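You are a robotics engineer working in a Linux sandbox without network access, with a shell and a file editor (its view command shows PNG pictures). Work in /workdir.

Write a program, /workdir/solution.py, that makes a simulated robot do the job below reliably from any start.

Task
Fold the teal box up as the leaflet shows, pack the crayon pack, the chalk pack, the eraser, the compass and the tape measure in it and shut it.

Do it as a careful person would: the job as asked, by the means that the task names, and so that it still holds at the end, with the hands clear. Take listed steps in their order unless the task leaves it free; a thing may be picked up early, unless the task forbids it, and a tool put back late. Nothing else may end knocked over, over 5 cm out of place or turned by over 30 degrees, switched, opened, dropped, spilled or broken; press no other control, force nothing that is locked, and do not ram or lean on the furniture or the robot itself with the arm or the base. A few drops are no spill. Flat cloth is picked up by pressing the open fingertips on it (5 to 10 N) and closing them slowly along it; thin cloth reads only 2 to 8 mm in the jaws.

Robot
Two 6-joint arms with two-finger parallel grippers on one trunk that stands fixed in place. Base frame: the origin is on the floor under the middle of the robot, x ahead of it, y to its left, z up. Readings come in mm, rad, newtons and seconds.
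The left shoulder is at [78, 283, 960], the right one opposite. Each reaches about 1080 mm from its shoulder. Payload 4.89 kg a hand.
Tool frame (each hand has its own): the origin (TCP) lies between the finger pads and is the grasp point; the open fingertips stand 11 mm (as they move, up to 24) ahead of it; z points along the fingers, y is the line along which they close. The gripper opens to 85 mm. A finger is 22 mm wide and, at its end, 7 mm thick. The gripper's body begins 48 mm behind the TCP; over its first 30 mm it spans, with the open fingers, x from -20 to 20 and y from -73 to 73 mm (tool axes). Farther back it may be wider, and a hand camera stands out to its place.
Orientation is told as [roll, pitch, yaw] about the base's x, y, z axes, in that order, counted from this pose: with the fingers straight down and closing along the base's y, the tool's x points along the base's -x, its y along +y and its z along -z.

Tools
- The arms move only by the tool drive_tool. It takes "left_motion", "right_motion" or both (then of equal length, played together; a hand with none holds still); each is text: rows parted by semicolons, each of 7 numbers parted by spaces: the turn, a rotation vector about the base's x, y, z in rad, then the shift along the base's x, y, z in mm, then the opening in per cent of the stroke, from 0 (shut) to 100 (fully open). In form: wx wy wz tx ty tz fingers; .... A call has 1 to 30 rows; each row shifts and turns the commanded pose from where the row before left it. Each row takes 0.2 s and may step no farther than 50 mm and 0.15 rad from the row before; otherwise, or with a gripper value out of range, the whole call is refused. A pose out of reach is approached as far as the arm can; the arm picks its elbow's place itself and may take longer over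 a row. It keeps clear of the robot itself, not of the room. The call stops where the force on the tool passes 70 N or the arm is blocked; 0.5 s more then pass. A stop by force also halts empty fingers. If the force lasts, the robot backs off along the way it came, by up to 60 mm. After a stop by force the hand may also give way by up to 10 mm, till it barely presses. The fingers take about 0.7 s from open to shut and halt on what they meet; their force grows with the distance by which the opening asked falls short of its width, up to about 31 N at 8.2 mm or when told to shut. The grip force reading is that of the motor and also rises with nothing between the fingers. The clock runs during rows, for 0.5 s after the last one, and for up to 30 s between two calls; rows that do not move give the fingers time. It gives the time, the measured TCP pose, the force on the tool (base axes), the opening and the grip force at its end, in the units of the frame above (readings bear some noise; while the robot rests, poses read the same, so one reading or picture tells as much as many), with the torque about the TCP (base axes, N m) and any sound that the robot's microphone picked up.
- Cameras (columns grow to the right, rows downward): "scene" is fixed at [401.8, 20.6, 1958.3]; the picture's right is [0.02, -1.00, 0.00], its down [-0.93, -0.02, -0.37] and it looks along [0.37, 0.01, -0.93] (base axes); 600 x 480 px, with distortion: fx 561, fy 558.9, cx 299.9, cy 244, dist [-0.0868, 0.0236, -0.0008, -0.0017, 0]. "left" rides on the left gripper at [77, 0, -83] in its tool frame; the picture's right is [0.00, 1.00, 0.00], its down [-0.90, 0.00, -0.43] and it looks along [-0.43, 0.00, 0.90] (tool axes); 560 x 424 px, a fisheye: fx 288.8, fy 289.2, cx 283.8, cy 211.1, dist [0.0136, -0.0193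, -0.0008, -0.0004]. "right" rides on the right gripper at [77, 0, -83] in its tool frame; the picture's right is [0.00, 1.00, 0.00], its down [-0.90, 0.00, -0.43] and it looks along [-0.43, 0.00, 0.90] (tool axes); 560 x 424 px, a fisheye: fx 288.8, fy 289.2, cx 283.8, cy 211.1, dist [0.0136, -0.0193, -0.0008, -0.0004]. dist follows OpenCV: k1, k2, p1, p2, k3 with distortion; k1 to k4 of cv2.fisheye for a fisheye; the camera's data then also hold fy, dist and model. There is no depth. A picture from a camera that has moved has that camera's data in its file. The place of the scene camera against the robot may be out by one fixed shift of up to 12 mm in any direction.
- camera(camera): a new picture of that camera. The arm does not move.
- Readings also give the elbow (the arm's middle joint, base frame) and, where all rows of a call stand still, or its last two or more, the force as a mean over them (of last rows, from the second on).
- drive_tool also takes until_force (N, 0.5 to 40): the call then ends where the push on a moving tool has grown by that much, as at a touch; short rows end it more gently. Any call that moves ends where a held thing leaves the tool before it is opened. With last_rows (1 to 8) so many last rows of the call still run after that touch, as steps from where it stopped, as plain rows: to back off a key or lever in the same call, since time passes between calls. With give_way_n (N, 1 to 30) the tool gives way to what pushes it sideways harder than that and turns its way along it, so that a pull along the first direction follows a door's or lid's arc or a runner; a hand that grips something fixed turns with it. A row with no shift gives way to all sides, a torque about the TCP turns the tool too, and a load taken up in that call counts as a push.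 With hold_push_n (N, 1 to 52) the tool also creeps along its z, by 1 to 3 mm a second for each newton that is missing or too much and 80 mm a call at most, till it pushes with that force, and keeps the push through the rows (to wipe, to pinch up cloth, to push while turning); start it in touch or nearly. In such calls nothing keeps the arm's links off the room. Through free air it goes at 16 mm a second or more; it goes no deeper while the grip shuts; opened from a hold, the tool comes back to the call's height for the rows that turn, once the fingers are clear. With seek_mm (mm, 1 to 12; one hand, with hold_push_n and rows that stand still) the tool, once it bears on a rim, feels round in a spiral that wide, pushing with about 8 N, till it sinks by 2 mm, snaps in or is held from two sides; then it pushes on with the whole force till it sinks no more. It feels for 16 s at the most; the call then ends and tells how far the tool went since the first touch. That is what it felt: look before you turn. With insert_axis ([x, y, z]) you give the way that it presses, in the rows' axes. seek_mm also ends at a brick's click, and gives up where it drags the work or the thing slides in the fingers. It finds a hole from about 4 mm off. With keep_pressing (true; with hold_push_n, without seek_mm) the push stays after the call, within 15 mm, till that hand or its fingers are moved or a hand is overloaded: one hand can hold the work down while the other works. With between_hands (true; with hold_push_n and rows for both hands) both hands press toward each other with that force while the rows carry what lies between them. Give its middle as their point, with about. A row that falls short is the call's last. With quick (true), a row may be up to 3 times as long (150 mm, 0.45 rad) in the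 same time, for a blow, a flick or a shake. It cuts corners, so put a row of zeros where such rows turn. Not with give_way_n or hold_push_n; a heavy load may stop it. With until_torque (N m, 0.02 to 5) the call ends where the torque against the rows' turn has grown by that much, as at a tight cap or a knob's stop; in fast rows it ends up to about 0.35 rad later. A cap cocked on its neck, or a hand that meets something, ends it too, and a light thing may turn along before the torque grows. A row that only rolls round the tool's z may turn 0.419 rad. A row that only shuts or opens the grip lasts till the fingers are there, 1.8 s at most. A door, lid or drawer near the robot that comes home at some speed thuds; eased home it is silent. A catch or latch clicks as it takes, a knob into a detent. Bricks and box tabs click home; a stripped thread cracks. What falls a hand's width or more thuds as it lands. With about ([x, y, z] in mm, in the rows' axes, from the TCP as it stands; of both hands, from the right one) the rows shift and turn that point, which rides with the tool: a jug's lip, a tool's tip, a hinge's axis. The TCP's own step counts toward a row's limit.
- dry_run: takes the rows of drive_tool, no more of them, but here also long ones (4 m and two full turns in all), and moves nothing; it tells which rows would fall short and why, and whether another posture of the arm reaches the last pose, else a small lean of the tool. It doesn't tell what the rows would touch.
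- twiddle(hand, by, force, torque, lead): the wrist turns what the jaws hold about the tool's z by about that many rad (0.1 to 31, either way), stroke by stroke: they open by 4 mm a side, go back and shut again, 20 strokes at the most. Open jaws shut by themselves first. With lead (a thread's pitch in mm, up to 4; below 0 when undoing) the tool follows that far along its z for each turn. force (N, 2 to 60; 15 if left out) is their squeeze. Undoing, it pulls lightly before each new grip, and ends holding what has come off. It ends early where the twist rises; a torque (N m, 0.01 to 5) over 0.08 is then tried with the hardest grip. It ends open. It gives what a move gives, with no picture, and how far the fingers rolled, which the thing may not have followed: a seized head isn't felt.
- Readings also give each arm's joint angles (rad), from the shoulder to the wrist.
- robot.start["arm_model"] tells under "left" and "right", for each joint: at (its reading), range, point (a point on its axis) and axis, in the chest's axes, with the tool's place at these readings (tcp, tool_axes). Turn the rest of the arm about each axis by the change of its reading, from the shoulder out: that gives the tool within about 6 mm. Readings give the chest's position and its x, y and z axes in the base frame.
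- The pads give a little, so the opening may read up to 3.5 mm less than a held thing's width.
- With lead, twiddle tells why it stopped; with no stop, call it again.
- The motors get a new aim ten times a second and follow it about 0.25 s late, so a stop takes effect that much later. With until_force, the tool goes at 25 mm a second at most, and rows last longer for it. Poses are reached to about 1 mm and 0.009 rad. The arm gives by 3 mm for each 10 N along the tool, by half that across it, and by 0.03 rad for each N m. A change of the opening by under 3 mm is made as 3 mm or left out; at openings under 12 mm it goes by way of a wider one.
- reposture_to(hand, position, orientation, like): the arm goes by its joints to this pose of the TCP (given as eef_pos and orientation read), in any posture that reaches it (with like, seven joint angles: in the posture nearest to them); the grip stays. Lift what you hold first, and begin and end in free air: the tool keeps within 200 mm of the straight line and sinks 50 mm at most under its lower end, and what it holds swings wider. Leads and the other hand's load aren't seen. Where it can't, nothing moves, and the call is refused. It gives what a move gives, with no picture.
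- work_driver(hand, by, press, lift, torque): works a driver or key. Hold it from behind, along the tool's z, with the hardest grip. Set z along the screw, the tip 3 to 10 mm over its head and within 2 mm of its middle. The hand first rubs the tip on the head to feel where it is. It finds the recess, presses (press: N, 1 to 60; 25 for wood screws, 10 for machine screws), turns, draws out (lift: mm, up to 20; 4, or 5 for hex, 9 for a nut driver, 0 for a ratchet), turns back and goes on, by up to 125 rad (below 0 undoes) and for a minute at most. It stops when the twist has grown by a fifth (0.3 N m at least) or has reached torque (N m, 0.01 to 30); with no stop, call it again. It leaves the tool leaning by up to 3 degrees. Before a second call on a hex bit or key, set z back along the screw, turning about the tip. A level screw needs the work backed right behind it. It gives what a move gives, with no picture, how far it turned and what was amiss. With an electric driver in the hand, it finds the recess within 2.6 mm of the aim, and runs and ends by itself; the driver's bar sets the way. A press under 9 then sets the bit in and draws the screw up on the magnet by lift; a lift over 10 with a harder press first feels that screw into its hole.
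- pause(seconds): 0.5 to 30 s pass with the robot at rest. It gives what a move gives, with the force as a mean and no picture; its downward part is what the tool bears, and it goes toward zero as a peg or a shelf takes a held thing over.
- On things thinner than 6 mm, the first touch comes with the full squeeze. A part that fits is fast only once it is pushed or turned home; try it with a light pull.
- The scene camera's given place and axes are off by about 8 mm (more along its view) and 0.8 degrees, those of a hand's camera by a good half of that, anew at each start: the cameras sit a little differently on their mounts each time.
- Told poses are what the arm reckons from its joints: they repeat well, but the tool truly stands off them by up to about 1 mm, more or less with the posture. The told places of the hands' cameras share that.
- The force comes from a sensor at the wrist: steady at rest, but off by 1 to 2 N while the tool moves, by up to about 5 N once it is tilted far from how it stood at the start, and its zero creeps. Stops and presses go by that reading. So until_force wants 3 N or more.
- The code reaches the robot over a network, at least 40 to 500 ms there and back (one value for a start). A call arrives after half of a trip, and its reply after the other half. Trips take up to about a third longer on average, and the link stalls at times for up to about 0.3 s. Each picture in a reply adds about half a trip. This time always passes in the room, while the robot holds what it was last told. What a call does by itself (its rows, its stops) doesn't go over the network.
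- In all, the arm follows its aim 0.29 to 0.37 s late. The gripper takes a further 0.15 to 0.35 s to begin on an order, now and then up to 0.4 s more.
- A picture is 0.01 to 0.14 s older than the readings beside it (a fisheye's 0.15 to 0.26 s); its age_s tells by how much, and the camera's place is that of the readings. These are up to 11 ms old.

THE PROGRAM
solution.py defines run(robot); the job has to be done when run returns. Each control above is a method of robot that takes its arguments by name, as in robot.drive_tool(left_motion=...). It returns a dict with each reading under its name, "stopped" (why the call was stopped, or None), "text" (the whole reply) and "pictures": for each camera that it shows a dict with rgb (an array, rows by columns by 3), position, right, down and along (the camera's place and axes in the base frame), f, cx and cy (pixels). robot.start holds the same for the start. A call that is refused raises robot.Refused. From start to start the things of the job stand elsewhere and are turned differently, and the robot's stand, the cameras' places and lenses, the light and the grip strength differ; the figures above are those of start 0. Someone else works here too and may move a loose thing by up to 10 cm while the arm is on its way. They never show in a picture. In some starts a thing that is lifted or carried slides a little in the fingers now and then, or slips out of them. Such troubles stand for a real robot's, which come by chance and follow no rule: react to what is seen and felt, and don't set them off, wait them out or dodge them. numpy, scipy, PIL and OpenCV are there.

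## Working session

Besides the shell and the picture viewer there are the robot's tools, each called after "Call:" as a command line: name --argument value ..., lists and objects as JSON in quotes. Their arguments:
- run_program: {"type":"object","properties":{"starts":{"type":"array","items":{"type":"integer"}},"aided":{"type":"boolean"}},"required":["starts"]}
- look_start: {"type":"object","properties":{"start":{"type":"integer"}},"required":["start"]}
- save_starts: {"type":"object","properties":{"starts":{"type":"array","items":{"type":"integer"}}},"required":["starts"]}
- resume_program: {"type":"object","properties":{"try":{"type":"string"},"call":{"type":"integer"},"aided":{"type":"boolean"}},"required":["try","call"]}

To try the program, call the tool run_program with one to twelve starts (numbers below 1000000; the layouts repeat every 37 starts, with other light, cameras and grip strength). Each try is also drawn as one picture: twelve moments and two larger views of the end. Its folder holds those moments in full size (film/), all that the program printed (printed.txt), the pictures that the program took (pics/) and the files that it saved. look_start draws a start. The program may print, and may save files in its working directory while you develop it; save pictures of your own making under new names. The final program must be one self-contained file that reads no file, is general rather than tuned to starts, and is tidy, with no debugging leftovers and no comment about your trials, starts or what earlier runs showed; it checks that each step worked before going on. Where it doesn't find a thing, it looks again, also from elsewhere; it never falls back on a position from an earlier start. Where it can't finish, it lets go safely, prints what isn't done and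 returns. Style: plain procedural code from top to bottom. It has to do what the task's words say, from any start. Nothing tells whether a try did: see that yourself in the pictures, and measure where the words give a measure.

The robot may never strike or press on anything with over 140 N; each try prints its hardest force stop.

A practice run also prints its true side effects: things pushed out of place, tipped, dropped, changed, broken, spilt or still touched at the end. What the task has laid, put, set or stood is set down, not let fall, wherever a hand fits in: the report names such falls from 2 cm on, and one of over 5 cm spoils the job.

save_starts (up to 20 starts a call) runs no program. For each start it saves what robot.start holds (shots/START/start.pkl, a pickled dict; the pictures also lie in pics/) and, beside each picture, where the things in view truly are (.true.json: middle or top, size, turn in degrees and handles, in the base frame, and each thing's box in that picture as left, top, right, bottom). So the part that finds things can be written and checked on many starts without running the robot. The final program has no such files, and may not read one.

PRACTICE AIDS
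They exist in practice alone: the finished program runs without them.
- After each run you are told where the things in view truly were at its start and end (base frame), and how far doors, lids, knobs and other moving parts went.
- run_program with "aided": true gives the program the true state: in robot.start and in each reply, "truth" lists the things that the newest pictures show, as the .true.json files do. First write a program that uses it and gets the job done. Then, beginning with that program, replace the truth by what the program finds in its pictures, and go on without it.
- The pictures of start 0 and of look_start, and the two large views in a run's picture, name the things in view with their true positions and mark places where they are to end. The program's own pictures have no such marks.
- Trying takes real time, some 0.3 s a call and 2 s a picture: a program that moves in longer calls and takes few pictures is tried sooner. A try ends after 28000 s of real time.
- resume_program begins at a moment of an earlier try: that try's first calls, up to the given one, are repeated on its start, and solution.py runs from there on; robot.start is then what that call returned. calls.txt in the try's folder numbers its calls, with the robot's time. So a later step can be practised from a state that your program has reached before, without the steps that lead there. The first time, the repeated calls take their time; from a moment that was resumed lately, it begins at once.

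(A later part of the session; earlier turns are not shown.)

Call:
run_program --starts '[37,38,39,40,41,42,43,44,45,46,47,48]' --aided true

```text
start 37: the program ran to its end; ended at 843 s after 403 calls; force stops 0; side effects: none; picture: runs/066_start37/film.png
truly, at the start (base frame, mm): teal box middle [842.0, 27.0, 741.0], turned 31.0 degrees; crayon pack middle [929.0, 495.0, 749.0], turned 7.0 degrees; teal box inside top [841.0, 29.0, 743.0], turned 31.0 degrees; chalk pack middle [896.0, 356.0, 750.0], turned 9.0 degrees; eraser middle [905.0, -220.0, 748.0], turned -157.0 degrees; compass middle [943.0, -292.0, 748.0], turned 55.0 degrees; tape measure middle [814.0, -341.0, 749.0], turned 179.0 degrees; teal box lid flap middle [695.0, 274.0, 741.0], turned to 0.0 degrees (shut 90.0, open 0.0); teal box lid middle [741.0, 196.0, 741.0], turned to -0.0 degrees (shut 90.0, open 0.0); teal box left lid wing middle [641.0, 139.0, 741.0], turned to 0.0 degrees (shut 90.0, open 0.0); teal box right lid wing middle [839.0, 258.0, 741.0], turned to 0.0 degrees (shut 90.0, open 0.0); teal box back wall middle [790.0, 114.0, 741.0], turned to -0.0 degrees (shut 90.0, open 0.0); teal box left front ear middle [787.0, -125.0, 741.0], turned to -0.0 degrees (shut 90.0, open 0.0); teal box left back ear middle [683.0, 49.0, 741.0], turned to 0.0 degrees (shut 90.0, open 0.0); teal box left side middle [734.0, -37.0, 741.0], turned to 0.0 degrees (shut 90.0, open 0.0); teal box right back ear middle [898.0, 178.0, 741.0], turned to 0.0 degrees (shut 90.0, open 0.0)
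truly, at the end (base frame, mm): teal box middle [783.0, -18.0, 741.0], turned 0.0 degrees; crayon pack middle [744.0, 30.0, 752.0], turned 1.0 degrees; teal box inside top [783.0, -16.0, 743.0], turned 0.0 degrees; chalk pack middle [750.0, -29.0, 753.0], turned 0.0 degrees; eraser middle [768.0, -63.0, 751.0], turned 0.0 degrees; compass middle [825.0, 25.0, 751.0], turned 70.0 degrees; tape measure middle [833.0, -29.0, 752.0], turned 133.0 degrees
truly, parts that move: teal box lid flap turns from 90 (shut) to 0 (open) degrees: 0 at the start, 0 to 111.1 on the way, 86.2 at the end; teal box lid turns from 90 (shut) to 0 (open) degrees: -0 at the start, -0.4 to 93.3 on the way, 93.3 at the end; teal box left lid wing turns from 90 (shut) to 0 (open) degrees: 0 at the start, -4.1 to 161.2 on the way, 95.1 at the end; teal box right lid wing turns from 90 (shut) to 0 (open) degrees: 0 at the start, 0 to 162.6 on the way, 95.8 at the end; teal box back wall turns from 90 (shut) to 0 (open) degrees: -0 at the start, -0.8 to 90.5 on the way, 87.4 at the end; teal box left front ear turns from 90 (shut) to 0 (open) degrees: -0 at the start, -43.4 to 150.1 on the way, 89.6 at the end; teal box left back ear turns from 90 (shut) to 0 (open) degrees: 0 at the start, -43.3 to 149 on the way, 89.4 at the end; teal box left side turns from 90 (shut) to 0 (open) degrees: 0 at the start, -2.4 to 150.3 on the way, 89.7 at the end

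start 38: the program ran to its end; ended at 957 s after 402 calls; force stops 0; side effects: none; picture: runs/066_start38/film.png
truly, at the start (base frame, mm): teal box middle [757.0, 161.0, 741.0], turned 167.0 degrees; crayon pack middle [825.0, 525.0, 749.0], turned -99.0 degrees; teal box inside top [756.0, 159.0, 743.0], turned 167.0 degrees; chalk pack middle [751.0, 432.0, 750.0], turned 9.0 degrees; eraser middle [909.0, -176.0, 748.0], turned -11.0 degrees; compass middle [835.0, -229.0, 748.0], turned -98.0 degrees; tape measure middle [680.0, -302.0, 749.0], turned -136.0 degrees; teal box lid flap middle [690.0, -119.0, 741.0], turned to 0.0 degrees (shut 90.0, open 0.0); teal box lid middle [711.0, -30.0, 741.0], turned to 0.0 degrees (shut 90.0, open 0.0); teal box right lid wing middle [598.0, -6.0, 741.0], turned to 0.0 degrees (shut 90.0, open 0.0); teal box right front ear middle [658.0, 290.0, 741.0], turned to -0.0 degrees (shut 90.0, open 0.0); teal box left lid wing middle [823.0, -60.0, 741.0], turned to 0.0 degrees (shut 90.0, open 0.0); teal box right side middle [634.0, 190.0, 741.0], turned to 0.0 degrees (shut 90.0, open 0.0); teal box wall top middle [786.0, 286.0, 741.0], turned to -0.0 degrees (shut 90.0, open 0.0); teal box inner wall middle [792.0, 312.0, 741.0], turned to 0.0 degrees (shut 90.0, open 0.0); teal box front wall middle [780.0, 259.0, 741.0], turned to -0.0 degrees (shut 90.0, open 0.0)
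truly, at the end (base frame, mm): teal box middle [769.0, 128.0, 741.0], turned -180.0 degrees; teal box inside top [769.0, 126.0, 743.0], turned -180.0 degrees
truly, parts that move: teal box lid flap turns from 90 (shut) to 0 (open) degrees: 0 at the start, 0 to 111.4 on the way, 86.5 at the end; teal box lid turns from 90 (shut) to 0 (open) degrees: 0 at the start, -0.4 to 93 on the way, 93 at the end; teal box right lid wing turns from 90 (shut) to 0 (open) degrees: 0 at the start, 0 to 158.6 on the way, 93.7 at the end; teal box right front ear turns from 90 (shut) to 0 (open) degrees: -0 at the start, -35.2 to 150.9 on the way, 89.6 at the end; teal box left lid wing turns from 90 (shut) to 0 (open) degrees: 0 at the start, 0 to 161.8 on the way, 95.5 at the end; teal box right side turns from 90 (shut) to 0 (open) degrees: 0 at the start, 0 to 148.3 on the way, 89.7 at the end; teal box wall top turns from 90 (shut) to 0 (open) degrees: -0 at the start, -0 to 95.1 on the way, 92 at the end; teal box inner wall turns from 90 (shut) to 0 (open) degrees: 0 at the start, 0 to 139.9 on the way, 87.3 at the end

start 39: the program ran to its end; ended at 835 s after 404 calls; force stops 0; side effects: none; picture: runs/066_start39/film.png
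truly, at the start (base frame, mm): teal box middle [796.0, -122.0, 741.0], turned -6.0 degrees; crayon pack middle [852.0, 254.0, 749.0], turned 144.0 degrees; teal box inside top [796.0, -120.0, 743.0], turned -6.0 degrees; chalk pack middle [758.0, 390.0, 750.0], turned 110.0 degrees; eraser middle [770.0, -340.0, 748.0], turned -81.0 degrees; compass middle [643.0, -378.0, 748.0], turned -165.0 degrees; tape measure middle [839.0, -396.0, 749.0], turned -157.0 degrees; teal box left lid wing middle [703.0, 89.0, 741.0], turned to 0.0 degrees (shut 90.0, open 0.0); teal box left back ear middle [682.0, -8.0, 741.0], turned to 0.0 degrees (shut 90.0, open 0.0); teal box inner wall middle [779.0, -276.0, 741.0], turned to -0.0 degrees (shut 90.0, open 0.0); teal box wall top middle [782.0, -249.0, 741.0], turned to -0.0 degrees (shut 90.0, open 0.0); teal box left front ear middle [660.0, -210.0, 741.0], turned to -0.0 degrees (shut 90.0, open 0.0); teal box lid flap middle [828.0, 164.0, 741.0], turned to 0.0 degrees (shut 90.0, open 0.0); teal box lid middle [818.0, 73.0, 741.0], turned to 0.0 degrees (shut 90.0, open 0.0); teal box front wall middle [785.0, -222.0, 741.0], turned to -0.0 degrees (shut 90.0, open 0.0); teal box left side middle [671.0, -108.0, 741.0], turned to 0.0 degrees (shut 90.0, open 0.0)
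truly, at the end (base frame, mm): teal box middle [761.0, -93.0, 741.0], turned 0.0 degrees; crayon pack middle [721.0, -46.0, 752.0], turned 180.0 degrees; teal box inside top [761.0, -92.0, 743.0], turned 0.0 degrees; chalk pack middle [726.0, -104.0, 753.0], turned 180.0 degrees; eraser middle [746.0, -142.0, 751.0], turned 180.0 degrees; compass middle [802.0, -53.0, 751.0], turned -136.0 degrees; tape measure middle [810.0, -105.0, 752.0], turned 158.0 degrees
truly, parts that move: teal box left lid wing turns from 90 (shut) to 0 (open) degrees: 0 at the start, 0 to 161.1 on the way, 94.8 at the end; teal box left back ear turns from 90 (shut) to 0 (open) degrees: 0 at the start, -43.2 to 148.6 on the way, 89.4 at the end; teal box inner wall turns from 90 (shut) to 0 (open) degrees: -0 at the start, -0 to 139.3 on the way, 87.4 at the end; teal box wall top turns from 90 (shut) to 0 (open) degrees: -0 at the start, -0 to 95 on the way, 92.2 at the end; teal box left front ear turns from 90 (shut) to 0 (open) degrees: -0 at the start, -43.2 to 151.4 on the way, 89.6 at the end; teal box lid flap turns from 90 (shut) to 0 (open) degrees: 0 at the start, 0 to 104.1 on the way, 86.2 at the end; teal box lid turns from 90 (shut) to 0 (open) degrees: 0 at the start, -0.4 to 93 on the way, 93 at the end; teal box front wall turns from 90 (shut) to 0 (open) degrees: -0 at the start, -0 to 90.7 on the way, 89.4 at the end

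start 40: the program ran to its end; ended at 863 s after 436 calls; force stops 0; side effects: none; picture: runs/066_start40/film.png
truly, at the start (base frame, mm): teal box middle [812.0, -67.0, 741.0], turned 0.0 degrees; crayon pack middle [844.0, 332.0, 749.0], turned 158.0 degrees; teal box inside top [812.0, -66.0, 743.0], turned 0.0 degrees; chalk pack middle [738.0, 352.0, 750.0], turned -94.0 degrees; eraser middle [911.0, -321.0, 748.0], turned -29.0 degrees; compass middle [814.0, -328.0, 748.0], turned 69.0 degrees; tape measure middle [950.0, -482.0, 749.0], turned -7.0 degrees; teal box left lid wing middle [698.0, 132.0, 741.0], turned to 0.0 degrees (shut 90.0, open 0.0); teal box left back ear middle [687.0, 33.0, 741.0], turned to 0.0 degrees (shut 90.0, open 0.0); teal box left side middle [686.0, -67.0, 741.0], turned to 0.0 degrees (shut 90.0, open 0.0); teal box lid middle [813.0, 129.0, 741.0], turned to 0.0 degrees (shut 90.0, open 0.0); teal box lid flap middle [813.0, 220.0, 741.0], turned to 0.0 degrees (shut 90.0, open 0.0); teal box back wall middle [812.0, 33.0, 741.0], turned to -0.0 degrees (shut 90.0, open 0.0)
truly, at the end (base frame, mm): teal box middle [782.0, -33.0, 741.0], turned 0.0 degrees; crayon pack middle [743.0, 15.0, 752.0], turned 180.0 degrees; teal box inside top [782.0, -32.0, 743.0], turned 0.0 degrees; chalk pack middle [749.0, -44.0, 753.0], turned 0.0 degrees; eraser middle [768.0, -81.0, 751.0], turned 0.0 degrees; compass middle [825.0, 8.0, 751.0], turned 95.0 degrees; tape measure middle [835.0, -49.0, 752.0], turned -53.0 degrees
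truly, parts that move: teal box left lid wing turns from 90 (shut) to 0 (open) degrees: 0 at the start, 0 to 158.5 on the way, 93.4 at the end; teal box left back ear turns from 90 (shut) to 0 (open) degrees: 0 at the start, -47.4 to 149.9 on the way, 89.4 at the end; teal box left side turns from 90 (shut) to 0 (open) degrees: 0 at the start, 0 to 151.4 on the way, 89.6 at the end; teal box lid turns from 90 (shut) to 0 (open) degrees: 0 at the start, -0.4 to 93.5 on the way, 93.5 at the end; teal box lid flap turns from 90 (shut) to 0 (open) degrees: 0 at the start, 0 to 106.6 on the way, 86.1 at the end; teal box back wall turns from 90 (shut) to 0 (open) degrees: -0 at the start, -0.2 to 90.5 on the way, 87.4 at the end; teal box front wall turns from 90 (shut) to 0 (open) degrees: -0 at the start, -0.2 to 90.7 on the way, 89.4 at the end; teal box wall top turns from 90 (shut) to 0 (open) degrees: -0 at the start, -0 to 94.2 on the way, 92.4 at the end

start 41: the program ran to its end; ended at 951 s after 432 calls; force stops 1, the hardest at 70 N; side effects: none; picture: runs/066_start41/film.png
truly, at the start (base frame, mm): teal box middle [782.0, 26.0, 741.0], turned -7.0 degrees; crayon pack middle [870.0, 415.0, 749.0], turned -144.0 degrees; teal box inside top [783.0, 28.0, 743.0], turned -7.0 degrees; chalk pack middle [736.0, 429.0, 750.0], turned -171.0 degrees; eraser middle [711.0, -298.0, 748.0], turned -92.0 degrees; compass middle [789.0, -301.0, 748.0], turned -126.0 degrees; tape measure middle [798.0, -389.0, 749.0], turned -1.0 degrees; teal box inner wall middle [764.0, -128.0, 741.0], turned to -0.0 degrees (shut 90.0, open 0.0); teal box wall top middle [767.0, -101.0, 741.0], turned to -0.0 degrees (shut 90.0, open 0.0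); teal box left front ear middle [645.0, -60.0, 741.0], turned to -0.0 degrees (shut 90.0, open 0.0); teal box front wall middle [770.0, -74.0, 741.0], turned to -0.0 degrees (shut 90.0, open 0.0); teal box left back ear middle [670.0, 141.0, 741.0], turned to 0.0 degrees (shut 90.0, open 0.0); teal box left lid wing middle [692.0, 238.0, 741.0], turned to 0.0 degrees (shut 90.0, open 0.0); teal box left side middle [658.0, 42.0, 741.0], turned to 0.0 degrees (shut 90.0, open 0.0); teal box right front ear middle [895.0, -91.0, 741.0], turned to -0.0 degrees (shut 90.0, open 0.0); teal box lid middle [806.0, 221.0, 741.0], turned to 0.0 degrees (shut 90.0, open 0.0)
truly, at the end (base frame, mm): teal box middle [784.0, -31.0, 741.0], turned 0.0 degrees; crayon pack middle [746.0, 18.0, 752.0], turned 180.0 degrees; teal box inside top [784.0, -29.0, 743.0], turned 0.0 degrees; chalk pack middle [751.0, -42.0, 753.0], turned 179.0 degrees; eraser middle [768.0, -76.0, 751.0], turned -1.0 degrees; compass middle [825.0, 13.0, 751.0], turned -113.0 degrees; tape measure middle [837.0, -46.0, 752.0], turned -47.0 degrees
truly, parts that move: teal box inner wall turns from 90 (shut) to 0 (open) degrees: -0 at the start, -0 to 137.5 on the way, 87 at the end; teal box wall top turns from 90 (shut) to 0 (open) degrees: -0 at the start, -0 to 94.8 on the way, 92.4 at the end; teal box left front ear turns from 90 (shut) to 0 (open) degrees: -0 at the start, -27.9 to 152.4 on the way, 89.6 at the end; teal box front wall turns from 90 (shut) to 0 (open) degrees: -0 at the start, -0.2 to 90.6 on the way, 89.4 at the end; teal box left back ear turns from 90 (shut) to 0 (open) degrees: 0 at the start, -27.9 to 150.6 on the way, 89.4 at the end; teal box left lid wing turns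 from 90 (shut) to 0 (open) degrees: 0 at the start, 0 to 159.5 on the way, 94.1 at the end; teal box left side turns from 90 (shut) to 0 (open) degrees: 0 at the start, 0 to 146.7 on the way, 89.7 at the end; teal box right front ear turns from 90 (shut) to 0 (open) degrees: -0 at the start, -44.2 to 149.4 on the way, 89.6 at the end
Trouble in finding the box and sliding it into reach: stopped in row 3 (left hand): the force on the tool passed its limit at 70 N (the readings are from after the stop); the commanded pose is now the measured one.

start 42: the program ran to its end; ended at 800 s after 386 calls; force stops 0; side effects: none; picture: runs/066_start42/film.png
truly, at the start (base frame, mm): teal box middle [760.0, -59.0, 741.0], turned 6.0 degrees; crayon pack middle [838.0, 440.0, 749.0], turned -163.0 degrees; teal box inside top [760.0, -57.0, 743.0], turned 6.0 degrees; chalk pack middle [862.0, 311.0, 750.0], turned 118.0 degrees; eraser middle [732.0, -388.0, 748.0], turned 163.0 degrees; compass middle [852.0, -408.0, 748.0], turned -20.0 degrees; tape measure middle [879.0, -280.0, 749.0], turned 11.0 degrees; teal box inner wall middle [777.0, -213.0, 741.0], turned to -0.0 degrees (shut 90.0, open 0.0); teal box wall top middle [774.0, -186.0, 741.0], turned to -0.0 degrees (shut 90.0, open 0.0); teal box front wall middle [771.0, -159.0, 741.0], turned to -0.0 degrees (shut 90.0, open 0.0); teal box left front ear middle [646.0, -174.0, 741.0], turned to -0.0 degrees (shut 90.0, open 0.0); teal box lid flap middle [730.0, 227.0, 741.0], turned to 0.0 degrees (shut 90.0, open 0.0); teal box left lid wing middle [625.0, 127.0, 741.0], turned to 0.0 degrees (shut 90.0, open 0.0); teal box right front ear middle [896.0, -147.0, 741.0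], turned to -0.0 degrees (shut 90.0, open 0.0); teal box lid middle [740.0, 137.0, 741.0], turned to 0.0 degrees (shut 90.0, open 0.0); teal box left side middle [635.0, -72.0, 741.0], turned to 0.0 degrees (shut 90.0, open 0.0)
truly, at the end (base frame, mm): teal box middle [773.0, -41.0, 741.0], turned -1.0 degrees; crayon pack middle [733.0, 8.0, 752.0], turned 179.0 degrees; teal box inside top [773.0, -39.0, 743.0], turned -1.0 degrees; chalk pack middle [739.0, -52.0, 753.0], turned 179.0 degrees; eraser middle [757.0, -88.0, 751.0], turned 179.0 degrees; compass middle [815.0, 0.0, 751.0], turned 9.0 degrees; tape measure middle [826.0, -56.0, 752.0], turned -50.0 degrees
truly, parts that move: teal box inner wall turns from 90 (shut) to 0 (open) degrees: -0 at the start, -0 to 139.9 on the way, 87.5 at the end; teal box wall top turns from 90 (shut) to 0 (open) degrees: -0 at the start, -0 to 95.1 on the way, 92.1 at the end; teal box front wall turns from 90 (shut) to 0 (open) degrees: -0 at the start, -0.2 to 90.7 on the way, 89.4 at the end; teal box left front ear turns from 90 (shut) to 0 (open) degrees: -0 at the start, -41.9 to 152.3 on the way, 89.6 at the end; teal box lid flap turns from 90 (shut) to 0 (open) degrees: 0 at the start, 0 to 103.4 on the way, 86.1 at the end; teal box left lid wing turns from 90 (shut) to 0 (open) degrees: 0 at the start, 0 to 159.9 on the way, 94.3 at the end; teal box right front ear turns from 90 (shut) to 0 (open) degrees: -0 at the start, -42.8 to 153.1 on the way, 89.6 at the end; teal box lid turns from 90 (shut) to 0 (open) degrees: 0 at the start, -0.4 to 93.2 on the way, 93.2 at the end

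start 43: the program ran to its end; ended at 947 s after 405 calls; force stops 0; side effects: none; picture: runs/066_start43/film.png
truly, at the start (base frame, mm): teal box middle [793.0, -40.0, 741.0], turned 23.0 degrees; crayon pack middle [949.0, 448.0, 749.0], turned 108.0 degrees; teal box inside top [793.0, -39.0, 743.0], turned 23.0 degrees; chalk pack middle [731.0, 447.0, 750.0], turned -179.0 degrees; eraser middle [834.0, -279.0, 748.0], turned 164.0 degrees; compass middle [957.0, -254.0, 748.0], turned -172.0 degrees; tape measure middle [821.0, -354.0, 749.0], turned -135.0 degrees; teal box lid flap middle [681.0, 224.0, 741.0], turned to 0.0 degrees (shut 90.0, open 0.0); teal box left front ear middle [718.0, -184.0, 741.0], turned to -0.0 degrees (shut 90.0, open 0.0); teal box lid middle [716.0, 140.0, 741.0], turned to -0.0 degrees (shut 90.0, open 0.0); teal box left side middle [678.0, -89.0, 741.0], turned to 0.0 degrees (shut 90.0, open 0.0); teal box right lid wing middle [821.0, 188.0, 741.0], turned to 0.0 degrees (shut 90.0, open 0.0); teal box left lid wing middle [609.0, 98.0, 741.0], turned to 0.0 degrees (shut 90.0, open 0.0); teal box left back ear middle [639.0, 3.0, 741.0], turned to 0.0 degrees (shut 90.0, open 0.0); teal box front wall middle [833.0, -133.0, 741.0], turned to -0.0 degrees (shut 90.0, open 0.0); teal box wall top middle [843.0, -158.0, 741.0], turned to -0.0 degrees (shut 90.0, open 0.0)
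truly, at the end (base frame, mm): teal box middle [780.0, -34.0, 741.0], turned -1.0 degrees; crayon pack middle [741.0, 12.0, 752.0], turned 178.0 degrees; teal box inside top [780.0, -33.0, 743.0], turned -1.0 degrees; chalk pack middle [747.0, -46.0, 753.0], turned 179.0 degrees; eraser middle [764.0, -82.0, 751.0], turned 178.0 degrees; compass middle [823.0, 7.0, 751.0], turned -159.0 degrees; tape measure middle [829.0, -48.0, 752.0], turned 179.0 degrees
truly, parts that move: teal box lid flap turns from 90 (shut) to 0 (open) degrees: 0 at the start, 0 to 106.4 on the way, 86.4 at the end; teal box left front ear turns from 90 (shut) to 0 (open) degrees: -0 at the start, -31.3 to 149.8 on the way, 89.6 at the end; teal box lid turns from 90 (shut) to 0 (open) degrees: -0 at the start, -0.3 to 93.1 on the way, 93.1 at the end; teal box left side turns from 90 (shut) to 0 (open) degrees: 0 at the start, 0 to 147.5 on the way, 89.6 at the end; teal box right lid wing turns from 90 (shut) to 0 (open) degrees: 0 at the start, 0 to 160.4 on the way, 94.7 at the end; teal box left lid wing turns from 90 (shut) to 0 (open) degrees: 0 at the start, 0 to 159.7 on the way, 94.2 at the end; teal box left back ear turns from 90 (shut) to 0 (open) degrees: 0 at the start, -31.2 to 148.9 on the way, 89.4 at the end; teal box front wall turns from 90 (shut) to 0 (open) degrees: -0 at the start, -0.2 to 90.7 on the way, 89.4 at the end

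start 44: the program ran to its end; ended at 797 s after 374 calls; force stops 0; side effects: none; picture: runs/066_start44/film.png
truly, at the start (base frame, mm): teal box middle [772.0, 40.0, 741.0], turned -3.0 degrees; crayon pack middle [912.0, 476.0, 749.0], turned -78.0 degrees; teal box inside top [772.0, 41.0, 743.0], turned -3.0 degrees; chalk pack middle [690.0, 422.0, 750.0], turned -120.0 degrees; eraser middle [763.0, -205.0, 748.0], turned 77.0 degrees; compass middle [911.0, -245.0, 748.0], turned -165.0 degrees; tape measure middle [791.0, -348.0, 749.0], turned -116.0 degrees; teal box lid flap middle [790.0, 326.0, 741.0], turned to 0.0 degrees (shut 90.0, open 0.0); teal box left lid wing middle [669.0, 246.0, 741.0], turned to 0.0 degrees (shut 90.0, open 0.0); teal box inner wall middle [763.0, -115.0, 741.0], turned to -0.0 degrees (shut 90.0, open 0.0); teal box lid middle [784.0, 236.0, 741.0], turned to 0.0 degrees (shut 90.0, open 0.0); teal box wall top middle [764.0, -88.0, 741.0], turned to -0.0 degrees (shut 90.0, open 0.0); teal box front wall middle [766.0, -61.0, 741.0], turned to -0.0 degrees (shut 90.0, open 0.0); teal box left back ear middle [653.0, 147.0, 741.0], turned to 0.0 degrees (shut 90.0, open 0.0); teal box left front ear middle [641.0, -55.0, 741.0], turned to -0.0 degrees (shut 90.0, open 0.0); teal box back wall middle [778.0, 140.0, 741.0], turned to -0.0 degrees (shut 90.0, open 0.0)
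truly, at the end (base frame, mm): teal box middle [780.0, 52.0, 741.0], turned -1.0 degrees; crayon pack middle [819.0, 99.0, 752.0], turned 0.0 degrees; teal box inside top [780.0, 53.0, 743.0], turned -1.0 degrees; chalk pack middle [812.0, 40.0, 753.0], turned 179.0 degrees; eraser middle [795.0, 3.0, 751.0], turned 179.0 degrees; compass middle [738.0, 96.0, 751.0], turned 150.0 degrees; tape measure middle [728.0, 39.0, 752.0], turned -73.0 degrees
truly, parts that move: teal box lid flap turns from 90 (shut) to 0 (open) degrees: 0 at the start, 0 to 102.6 on the way, 86.1 at the end; teal box left lid wing turns from 90 (shut) to 0 (open) degrees: 0 at the start, 0 to 159.3 on the way, 93.8 at the end; teal box inner wall turns from 90 (shut) to 0 (open) degrees: -0 at the start, -0 to 140.8 on the way, 88 at the end; teal box lid turns from 90 (shut) to 0 (open) degrees: 0 at the start, -0.4 to 93.1 on the way, 93.1 at the end; teal box wall top turns from 90 (shut) to 0 (open) degrees: -0 at the start, -0 to 93.7 on the way, 91.6 at the end; teal box front wall turns from 90 (shut) to 0 (open) degrees: -0 at the start, -0.2 to 90.6 on the way, 89.4 at the end; teal box left back ear turns from 90 (shut) to 0 (open) degrees: 0 at the start, -38.6 to 148.4 on the way, 89.4 at the end; teal box left front ear turns from 90 (shut) to 0 (open) degrees: -0 at the start, -38.7 to 151.9 on the way, 89.6 at the end

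start 45: the program ran to its end; ended at 788 s after 378 calls; force stops 0; side effects: none; picture: runs/066_start45/film.png
truly, at the start (base frame, mm): teal box middle [794.0, 39.0, 741.0], turned -5.0 degrees; crayon pack middle [853.0, 498.0, 749.0], turned -7.0 degrees; teal box inside top [794.0, 40.0, 743.0], turned -5.0 degrees; chalk pack middle [727.0, 432.0, 750.0], turned 139.0 degrees; eraser middle [907.0, -188.0, 748.0], turned 141.0 degrees; compass middle [777.0, -226.0, 748.0], turned 142.0 degrees; tape measure middle [760.0, -332.0, 749.0], turned -139.0 degrees; teal box left front ear middle [660.0, -52.0, 741.0], turned to -0.0 degrees (shut 90.0, open 0.0); teal box left lid wing middle [697.0, 248.0, 741.0], turned to 0.0 degrees (shut 90.0, open 0.0); teal box lid flap middle [820.0, 325.0, 741.0], turned to 0.0 degrees (shut 90.0, open 0.0); teal box inner wall middle [780.0, -116.0, 741.0], turned to -0.0 degrees (shut 90.0, open 0.0); teal box wall top middle [782.0, -89.0, 741.0], turned to -0.0 degrees (shut 90.0, open 0.0); teal box lid middle [812.0, 234.0, 741.0], turned to 0.0 degrees (shut 90.0, open 0.0); teal box left back ear middle [678.0, 150.0, 741.0], turned to 0.0 degrees (shut 90.0, open 0.0); teal box front wall middle [785.0, -62.0, 741.0], turned to -0.0 degrees (shut 90.0, open 0.0); teal box left side middle [669.0, 50.0, 741.0], turned to 0.0 degrees (shut 90.0, open 0.0)
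truly, at the end (base frame, mm): teal box middle [782.0, 27.0, 741.0], turned -1.0 degrees; crayon pack middle [821.0, 73.0, 752.0], turned -1.0 degrees; teal box inside top [782.0, 29.0, 743.0], turned -1.0 degrees; chalk pack middle [814.0, 14.0, 753.0], turned 179.0 degrees; eraser middle [795.0, -19.0, 751.0], turned 179.0 degrees; compass middle [741.0, 69.0, 751.0], turned 96.0 degrees; tape measure middle [729.0, 13.0, 752.0], turned -95.0 degrees
truly, parts that move: teal box left front ear turns from 90 (shut) to 0 (open) degrees: -0 at the start, -34.5 to 150.6 on the way, 89.6 at the end; teal box left lid wing turns from 90 (shut) to 0 (open) degrees: 0 at the start, 0 to 158 on the way, 93.2 at the end; teal box lid flap turns from 90 (shut) to 0 (open) degrees: 0 at the start, 0 to 111 on the way, 85.9 at the end; teal box inner wall turns from 90 (shut) to 0 (open) degrees: -0 at the start, -0 to 139.7 on the way, 87.2 at the end; teal box wall top turns from 90 (shut) to 0 (open) degrees: -0 at the start, -0 to 95 on the way, 92.1 at the end; teal box lid turns from 90 (shut) to 0 (open) degrees: 0 at the start, -0.4 to 93.6 on the way, 93.6 at the end; teal box left back ear turns from 90 (shut) to 0 (open) degrees: 0 at the start, -34.5 to 148 on the way, 89.4 at the end; teal box front wall turns from 90 (shut) to 0 (open) degrees: -0 at the start, -0.2 to 90.6 on the way, 89.4 at the end

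start 46: the program ran to its end; ended at 821 s after 385 calls; force stops 0; side effects: none; picture: runs/066_start46/film.png
truly, at the start (base frame, mm): teal box middle [775.0, 50.0, 741.0], turned 7.0 degrees; crayon pack middle [844.0, 478.0, 749.0], turned 97.0 degrees; teal box inside top [774.0, 52.0, 743.0], turned 7.0 degrees; chalk pack middle [715.0, 429.0, 750.0], turned -63.0 degrees; eraser middle [847.0, -332.0, 748.0], turned -65.0 degrees; compass middle [732.0, -241.0, 748.0], turned -33.0 degrees; tape measure middle [841.0, -244.0, 749.0], turned 135.0 degrees; teal box left lid wing middle [636.0, 234.0, 741.0], turned to 0.0 degrees (shut 90.0, open 0.0); teal box left back ear middle [638.0, 134.0, 741.0], turned to 0.0 degrees (shut 90.0, open 0.0); teal box left front ear middle [662.0, -67.0, 741.0], turned to -0.0 degrees (shut 90.0, open 0.0); teal box inner wall middle [793.0, -104.0, 741.0], turned to -0.0 degrees (shut 90.0, open 0.0); teal box wall top middle [790.0, -77.0, 741.0], turned to -0.0 degrees (shut 90.0, open 0.0); teal box front wall middle [787.0, -50.0, 741.0], turned to -0.0 degrees (shut 90.0, open 0.0); teal box left side middle [650.0, 35.0, 741.0], turned to 0.0 degrees (shut 90.0, open 0.0); teal box lid middle [751.0, 245.0, 741.0], turned to 0.0 degrees (shut 90.0, open 0.0); teal box lid flap middle [740.0, 335.0, 741.0], turned to 0.0 degrees (shut 90.0, open 0.0)
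truly, at the end (base frame, mm): teal box middle [782.0, 5.0, 741.0], turned -1.0 degrees; crayon pack middle [821.0, 50.0, 752.0], turned 179.0 degrees; teal box inside top [782.0, 7.0, 743.0], turned -1.0 degrees; chalk pack middle [815.0, -7.0, 753.0], turned -1.0 degrees; eraser middle [794.0, -43.0, 751.0], turned -1.0 degrees; compass middle [740.0, 46.0, 751.0], turned -77.0 degrees; tape measure middle [727.0, -6.0, 752.0], turned 161.0 degrees
truly, parts that move: teal box left lid wing turns from 90 (shut) to 0 (open) degrees: 0 at the start, 0 to 160.8 on the way, 94.9 at the end; teal box left back ear turns from 90 (shut) to 0 (open) degrees: 0 at the start, -35.4 to 149 on the way, 89.4 at the end; teal box left front ear turns from 90 (shut) to 0 (open) degrees: -0 at the start, -35.5 to 152 on the way, 89.6 at the end; teal box inner wall turns from 90 (shut) to 0 (open) degrees: -0 at the start, -0 to 136.5 on the way, 87.3 at the end; teal box wall top turns from 90 (shut) to 0 (open) degrees: -0 at the start, -0 to 95 on the way, 92.1 at the end; teal box front wall turns from 90 (shut) to 0 (open) degrees: -0 at the start, -0.2 to 90.7 on the way, 89.4 at the end; teal box left side turns from 90 (shut) to 0 (open) degrees: 0 at the start, 0 to 148.4 on the way, 89.6 at the end; teal box lid turns from 90 (shut) to 0 (open) degrees: 0 at the start, -0.4 to 93 on the way, 93 at the end

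start 47: the program ran to its end; ended at 793 s after 376 calls; force stops 0; side effects: none; picture: runs/066_start47/film.png
truly, at the start (base frame, mm): teal box middle [833.0, 74.0, 741.0], turned 21.0 degrees; crayon pack middle [871.0, 562.0, 749.0], turned 162.0 degrees; teal box inside top [832.0, 76.0, 743.0], turned 21.0 degrees; chalk pack middle [881.0, 440.0, 750.0], turned 7.0 degrees; eraser middle [706.0, -174.0, 748.0], turned 123.0 degrees; compass middle [877.0, -382.0, 748.0], turned 99.0 degrees; tape measure middle [899.0, -176.0, 749.0], turned 72.0 degrees; teal box left front ear middle [751.0, -66.0, 741.0], turned to -0.0 degrees (shut 90.0, open 0.0); teal box left lid wing middle [654.0, 220.0, 741.0], turned to 0.0 degrees (shut 90.0, open 0.0); teal box lid flap middle [731.0, 343.0, 741.0], turned to 0.0 degrees (shut 90.0, open 0.0); teal box left side middle [715.0, 30.0, 741.0], turned to 0.0 degrees (shut 90.0, open 0.0); teal box lid middle [763.0, 258.0, 741.0], turned to 0.0 degrees (shut 90.0, open 0.0); teal box left back ear middle [680.0, 123.0, 741.0], turned to 0.0 degrees (shut 90.0, open 0.0); teal box inner wall middle [887.0, -71.0, 741.0], turned to -0.0 degrees (shut 90.0, open 0.0); teal box wall top middle [878.0, -46.0, 741.0], turned to -0.0 degrees (shut 90.0, open 0.0); teal box front wall middle [868.0, -20.0, 741.0], turned to -0.0 degrees (shut 90.0, open 0.0)
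truly, at the end (base frame, mm): teal box middle [779.0, 58.0, 741.0], turned -1.0 degrees; crayon pack middle [819.0, 105.0, 752.0], turned 179.0 degrees; teal box inside top [779.0, 60.0, 743.0], turned -1.0 degrees; chalk pack middle [810.0, 47.0, 753.0], turned -1.0 degrees; eraser middle [793.0, 10.0, 751.0], turned 179.0 degrees; compass middle [737.0, 102.0, 751.0], turned 68.0 degrees; tape measure middle [725.0, 46.0, 752.0], turned -166.0 degrees
truly, parts that move: teal box left front ear turns from 90 (shut) to 0 (open) degrees: -0 at the start, -34.3 to 150.4 on the way, 89.6 at the end; teal box left lid wing turns from 90 (shut) to 0 (open) degrees: 0 at the start, 0 to 159.3 on the way, 93.9 at the end; teal box lid flap turns from 90 (shut) to 0 (open) degrees: 0 at the start, 0 to 106.8 on the way, 86.4 at the end; teal box left side turns from 90 (shut) to 0 (open) degrees: 0 at the start, -0.1 to 148.1 on the way, 89.8 at the end; teal box lid turns from 90 (shut) to 0 (open) degrees: 0 at the start, -0.4 to 93 on the way, 93 at the end; teal box left back ear turns from 90 (shut) to 0 (open) degrees: 0 at the start, -34.2 to 149.7 on the way, 89.4 at the end; teal box inner wall turns from 90 (shut) to 0 (open) degrees: -0 at the start, -0 to 138.1 on the way, 86.8 at the end; teal box wall top turns from 90 (shut) to 0 (open) degrees: -0 at the start, -0 to 95.1 on the way, 92.5 at the end

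start 48: the program ran to its end; ended at 990 s after 400 calls; force stops 0; side effects: none; picture: runs/066_start48/film.png
truly, at the start (base frame, mm): teal box middle [760.0, -20.0, 741.0], turned -9.0 degrees; crayon pack middle [856.0, 426.0, 749.0], turned -106.0 degrees; teal box inside top [760.0, -18.0, 743.0], turned -9.0 degrees; chalk pack middle [751.0, 361.0, 750.0], turned 177.0 degrees; eraser middle [767.0, -315.0, 748.0], turned 44.0 degrees; compass middle [808.0, -407.0, 748.0], turned 86.0 degrees; tape measure middle [905.0, -232.0, 749.0], turned -60.0 degrees; teal box left lid wing middle [676.0, 194.0, 741.0], turned to 0.0 degrees (shut 90.0, open 0.0); teal box left back ear middle [651.0, 98.0, 741.0], turned to 0.0 degrees (shut 90.0, open 0.0); teal box lid middle [789.0, 174.0, 741.0], turned to 0.0 degrees (shut 90.0, open 0.0); teal box lid flap middle [803.0, 264.0, 741.0], turned to 0.0 degrees (shut 90.0, open 0.0); teal box left side middle [635.0, -1.0, 741.0], turned to 0.0 degrees (shut 90.0, open 0.0); teal box back wall middle [775.0, 79.0, 741.0], turned to -0.0 degrees (shut 90.0, open 0.0); teal box inner wall middle [736.0, -173.0, 741.0], turned to -0.0 degrees (shut 90.0, open 0.0); teal box wall top middle [740.0, -147.0, 741.0], turned to -0.0 degrees (shut 90.0, open 0.0); teal box left front ear middle [620.0, -102.0, 741.0], turned to -0.0 degrees (shut 90.0, open 0.0)
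truly, at the end (base frame, mm): teal box middle [774.0, -37.0, 741.0], turned 1.0 degrees; crayon pack middle [736.0, 8.0, 752.0], turned -179.0 degrees; teal box inside top [774.0, -35.0, 743.0], turned 1.0 degrees; chalk pack middle [741.0, -50.0, 753.0], turned -180.0 degrees; eraser middle [759.0, -85.0, 751.0], turned -179.0 degrees; compass middle [816.0, 6.0, 751.0], turned 116.0 degrees; tape measure middle [827.0, -51.0, 752.0], turned -116.0 degrees
truly, parts that move: teal box left lid wing turns from 90 (shut) to 0 (open) degrees: 0 at the start, 0 to 160.3 on the way, 94.9 at the end; teal box left back ear turns from 90 (shut) to 0 (open) degrees: 0 at the start, -49.2 to 151.3 on the way, 89.5 at the end; teal box lid turns from 90 (shut) to 0 (open) degrees: 0 at the start, -0.3 to 93.8 on the way, 93.8 at the end; teal box lid flap turns from 90 (shut) to 0 (open) degrees: 0 at the start, 0 to 114 on the way, 85.9 at the end; teal box left side turns from 90 (shut) to 0 (open) degrees: 0 at the start, 0 to 151.9 on the way, 90.7 at the end; teal box back wall turns from 90 (shut) to 0 (open) degrees: -0 at the start, -0.6 to 90.5 on the way, 87.5 at the end; teal box inner wall turns from 90 (shut) to 0 (open) degrees: -0 at the start, -0 to 139.7 on the way, 87.4 at the end; teal box wall top turns from 90 (shut) to 0 (open) degrees: -0 at the start, -0 to 95 on the way, 91.8 at the end
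```

```bash
cd /workdir; for s in $(seq 37 48); do echo "== $s $(tail -1 runs/066_start$s/log.txt | cut -c1-60) $(grep -c '^LOOK' runs/066_start$s/log.txt) looks; pinches $(grep -c ' pinch:' runs/066_start$s/log.txt) picks $(grep -c '^WAY' runs/066_start$s/log.txt)"; grep -E '^PRINT|!!|^END|WITHDRAW' runs/066_start$s/log.txt | cut -c1-170; done; sed -n 1,40p runs/066_start41/log.txt | cut -c1-220
```

```text
== 37  m403 843s park:567 l[-383.1  433.2  259.9] F[ 0.2 -0.3  0.2 37 looks; pinches 8 picks 6
END call 402 827s Ns=90 Nfe=90 Fw=96 Nw=95 flap=86 fw=89 top=92 in=87 lid=93
== 38  m402 957s park:567 l[-369.3 -292.5  259.5] F[ 0.4 -1.   0.7 39 looks; pinches 8 picks 6
END call 401 942s Ns=90 Nfe=90 Fw=96 Nw=94 flap=86 fw=89 top=92 in=87 lid=93
== 39  m404 835s park:567 l[-364.   508.8  258.9] F[ 0.4  0.6 -1.  38 looks; pinches 7 picks 6
END call 403 819s Ns=90 Ffe=90 Nfe=90 Nw=95 flap=86 fw=89 top=92 in=87 lid=93
== 40  m436 863s park:567 l[-387.6  447.5  259.7] F[-0.   1.9  0.2 39 looks; pinches 8 picks 5
END call 435 848s Ns=90 Nfe=90 Fw=95 Nw=93 flap=86 fw=89 top=92 in=87 lid=94
== 41  m432 951s park:567 l[-388.1  445.2  259.2] F[ 1.   0.  -0.1 38 looks; pinches 7 picks 6
  !! drag:763  stopped in row 3 (left hand): the force on the tool passed its limit at 70 N (the readings are from after the stop)
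PRINT Trouble in finding the box and sliding it into reach: stopped in row 3 (left hand): the force on the tool passed its limit at 70 N (the readings are from after the 
WITHDRAW ['File "solution.py", line 775, in square_up', 'File "solution.py", line 763, in drag', 'File "solution.py", line 1576, in move', 'File "solution.py", line 456, 
END call 431 935s Ns=90 Nfe=90 Fw=95 Nw=94 flap=86 fw=89 top=92 in=87 lid=93
== 42  m386 800s park:567 l[-379.   453.9  259.7] F[0.1 0.2 0.5] o 37 looks; pinches 7 picks 5
END call 385 785s Ns=90 Ffe=90 Nfe=90 Nw=94 flap=86 fw=89 top=92 in=88 lid=93
== 43  m405 947s park:567 l[-390.   443.5  259.5] F[-0.3 -0.1  0.5 39 looks; pinches 8 picks 5
END call 404 932s Ns=90 Ffe=90 Nfe=90 Nw=94 flap=86 fw=89 top=92 in=87 lid=93
== 44  m374 797s park:567 l[-385.4  359.4  258.3] F[ 0.5 -0.4  0.6 37 looks; pinches 7 picks 5
END call 373 781s Ns=90 Ffe=90 Nfe=90 Nw=94 flap=86 fw=89 top=92 in=88 lid=93
== 45  m378 788s park:567 l[-388.7  385.7  260.5] F[ 0.3 -0.6 -0.5 37 looks; pinches 7 picks 5
END call 377 772s Ns=90 Ffe=90 Nfe=90 Nw=93 flap=86 fw=89 top=92 in=87 lid=94
== 46  m385 820s park:567 l[-391.   400.9  260.8] F[-0.2  0.1  0.  36 looks; pinches 7 picks 5
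END call 384 804s Ns=90 Ffe=90 Nfe=90 Nw=95 flap=86 fw=89 top=92 in=87 lid=93
== 47  m376 793s park:567 l[-386.3  352.6  258.5] F[ 0.4 -1.1  0.4 37 looks; pinches 7 picks 5
END call 375 776s Ns=90 Nfe=90 Fw=96 Nw=94 flap=86 fw=89 top=92 in=87 lid=93
== 48  m400 990s park:567 l[-370.1  458.2  259.3] F[-0.5  0.  -0.8 38 looks; pinches 8 picks 5
END call 399 973s Ns=91 Ffe=90 Nfe=90 Nw=95 flap=86 fw=89 top=92 in=87 lid=94
STAGE 0 call 0 0s finding the box and sliding it into reach
 m1 3s park:567 l[399.5 419.6 259.4] F[-0.6 -0.4  0.5] o0.0 r[ 399.7 -420.   260. ] F[0.2 0.3 0.2] o0.0   
 m3 12s find_blank:691 r[-16.7 -64.4 239.7] F[-0.1  1.   0.6] o0.0  d(13.3,-2.4,-7.0) 
 m5 15s find_blank:691 r[-11.7 -10.1 175.1] F[-0.1 -0.2 -0.6] o0.0  d(13.3,-2.4,-7.0) 
 m7 20s find_blank:691 r[-12.3 -64.4 135.4] F[-0.8  0.4  0.2] o0.0  d(13.3,-2.4,-7.0) 
 m9 24s find_blank:691 r[ -12.3 -109.8  173.8] F[-0.8 -0.1  0.2] o0.0  d(13.3,-2.4,-7.0) 
 m11 27s aside:558 r[ -59.8 -264.3  223.1] F[-0.6  0.7  1. ] o0.0  d(13.3,-2.4,-7.0) 
 m12 28s aside:558 r[ -59.6 -264.1  223. ] F[-0.3  0.3  0.8] o0.0  d(13.3,-2.4,-7.0) 
 m13 32s find_blank:691 l[-16.5 154.3 238.3] F[-0.7 -0.5 -0.1] o0.0  d(13.3,-2.4,-7.0) 
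 m15 35s find_blank:691 l[-12.2 200.3 174.1] F[-0.5 -0.3  0. ] o0.0  d(13.3,-2.4,-7.0) 
 m17 39s find_blank:691 l[-12.3 154.8 133.7] F[-0.1 -0.4  0. ] o0.0  d(13.3,-2.4,-7.0) 
 m19 43s find_blank:691 l[-11.9 100.3 173.5] F[-0.2  0.1  0.1] o0.0  d(13.3,-2.4,-7.0) 
 m21 46s aside:558 l[-60.3 364.6 223.7] F[-0.1 -1.4  0.4] o0.0  d(13.3,-2.4,-7.0) 
 m22 48s aside:558 l[-60.2 364.4 223.5] F[-0.6 -0.9  0.1] o0.0  d(13.3,-2.4,-7.0) 
 m23 55s drag:761 l[ -4.6 317.3 115.7] F[ 0.1 -0.7 -0.7] o0.0 r[  -4.9 -189.1  115.7] F[-0.2  0.7 -0.7] o0.0  d(1.6,1.5,0.0) 
 m24 56s feel_down:520 l[ -5.  317.4  51.6] F[-0.3 -0.5  0. ] o0.0 r[  -4.8 -189.    52.1] F[ 0.4  0.  -0.5] o0.0  d(1.6,1.5,0.0) 
 m25 58s feel_down:521 l[ -4.7 317.4  32.2] F[ 0.2 -0.3 -1. ] o0.0 r[  -5.  -189.2   32.2] F[ 0.3  0.2 -0.6] o0.0  d(1.6,1.5,0.0) 
  !! drag:763  stopped in row 3 (left hand): the force on the tool passed its limit at 70 N (the readings are from after the stop)
 m26 59s drag:763 l[ -5.1 317.4  25.6] F[-0.7 -0.7  0.7] o0.0 r[  -4.7 -189.1   26.5] F[-0.2 -0.1 -0.2] o0.0  d(1.6,1.5,0.0)  stopped in row 3 (left hand): the force on the tool passed its limit at 70 N (the readings are
PRINT Trouble in finding the box and sliding it into reach: stopped in row 3 (left hand): the force on the tool passed its limit at 70 N (the readings are from after the stop); the commanded pose is now the measured one.
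WITHDRAW ['File "solution.py", line 775, in square_up', 'File "solution.py", line 763, in drag', 'File "solution.py", line 1576, in move', 'File "solution.py", line 456, in move']
 m28 62s withdraw:1481 l[-13.3 317.6  64.5] F[ 0.1  0.3 -0.9] o0.0  d(1.6,1.5,0.0) 
 m29 66s park:567 l[-426.8  342.6  260.2] F[-0.1 -0.1  0.2] o0.0  d(1.6,1.5,0.0) 
 m30 68s withdraw:1481 r[ -13.6 -189.2   65.4] F[ 0.   0.  -0.3] o0.0  d(1.6,1.5,0.0) 
 m31 72s park:567 r[-324.2 -489.8  259.7] F[ 0.  -0.2  0.3] o0.0  d(1.6,1.5,0.0) 
 m33 80s find_blank:691 r[-17.6 -63.7 239.2] F[0.1 0.6 0.2] o0.0  d(13.3,-2.4,-7.0) 
 m35 84s find_blank:691 r[-13.   -9.8 174.4] F[-0.2 -0.1  0.1] o0.0  d(13.3,-2.4,-7.0) 
 m37 87s find_blank:691 r[-12.3 -63.9 134.5] F[-0.5  0.9 -0.1] o0.0  d(13.3,-2.4,-7.0) 
 m39 91s find_blank:691 r[ -12.4 -109.8  174.1] F[0.4 0.  0.1] o0.0  d(13.3,-2.4,-7.0) 
 m41 94s aside:558 r[ -60.2 -264.3  223.7] F[-0.5  0.5  0.6] o0.0  d(13.3,-2.4,-7.0) 
 m42 96s aside:558 r[ -60.1 -264.3  223.8] F[-0.8  0.2  0.4] o0.0  d(13.3,-2.4,-7.0) 
 m43 99s find_blank:691 l[-16.3 153.7 239. ] F[-0.2 -0.2 -0.7] o0.0  d(13.3,-2.4,-7.0) 
 m45 103s find_blank:691 l[-11.2 200.1 174.7] F[-0.5 -0.2 -0.2] o0.0  d(13.3,-2.4,-7.0) 
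 m47 106s find_blank:691 l[-11.6 153.9 134.5] F[-0.3  0.3 -0.1] o0.0  d(13.3,-2.4,-7.0) 
 m49 110s find_blank:691 l[-11.8  99.7 174.1] F[-0.4 -0.1  0.2] o0.0  d(13.3,-2.4,-7.0) 
 m51 114s aside:558 l[-59.7 364.  223.7] F[-0.5 -0.5  0.5] o0.0  d(13.3,-2.4,-7.0) 
 m52 115s aside:558 l[-59.6 363.7 223.6] F[-0.3 -0.7  0.4] o0.0  d(13.3,-2.4,-7.0) 
 m53 122s drag:761 l[ -5.7 317.2 117.6] F[-0.2  0.3 -0.2] o0.0 r[  -5.5 -188.8  117. ] F[-0.5  0.4 -0.5] o0.0  d(1.8,1.4,0.2) 
 m54 124s feel_down:520 l[ -5.4 317.6  52.5] F[ 0.2  0.3 -0.6] o0.0 r[  -5.4 -188.9   52. ] F[-1.2  0.4 -0.1] o0.0  d(1.8,1.4,0.2) 
 m55 125s feel_down:521 l[ -5.5 317.5  33. ] F[ 0.3 -0.1 -0.8] o0.0 r[  -5.5 -188.9   32.3] F[-0.6  0.4 -0.4] o0.0  d(1.8,1.4,0.2) 
```

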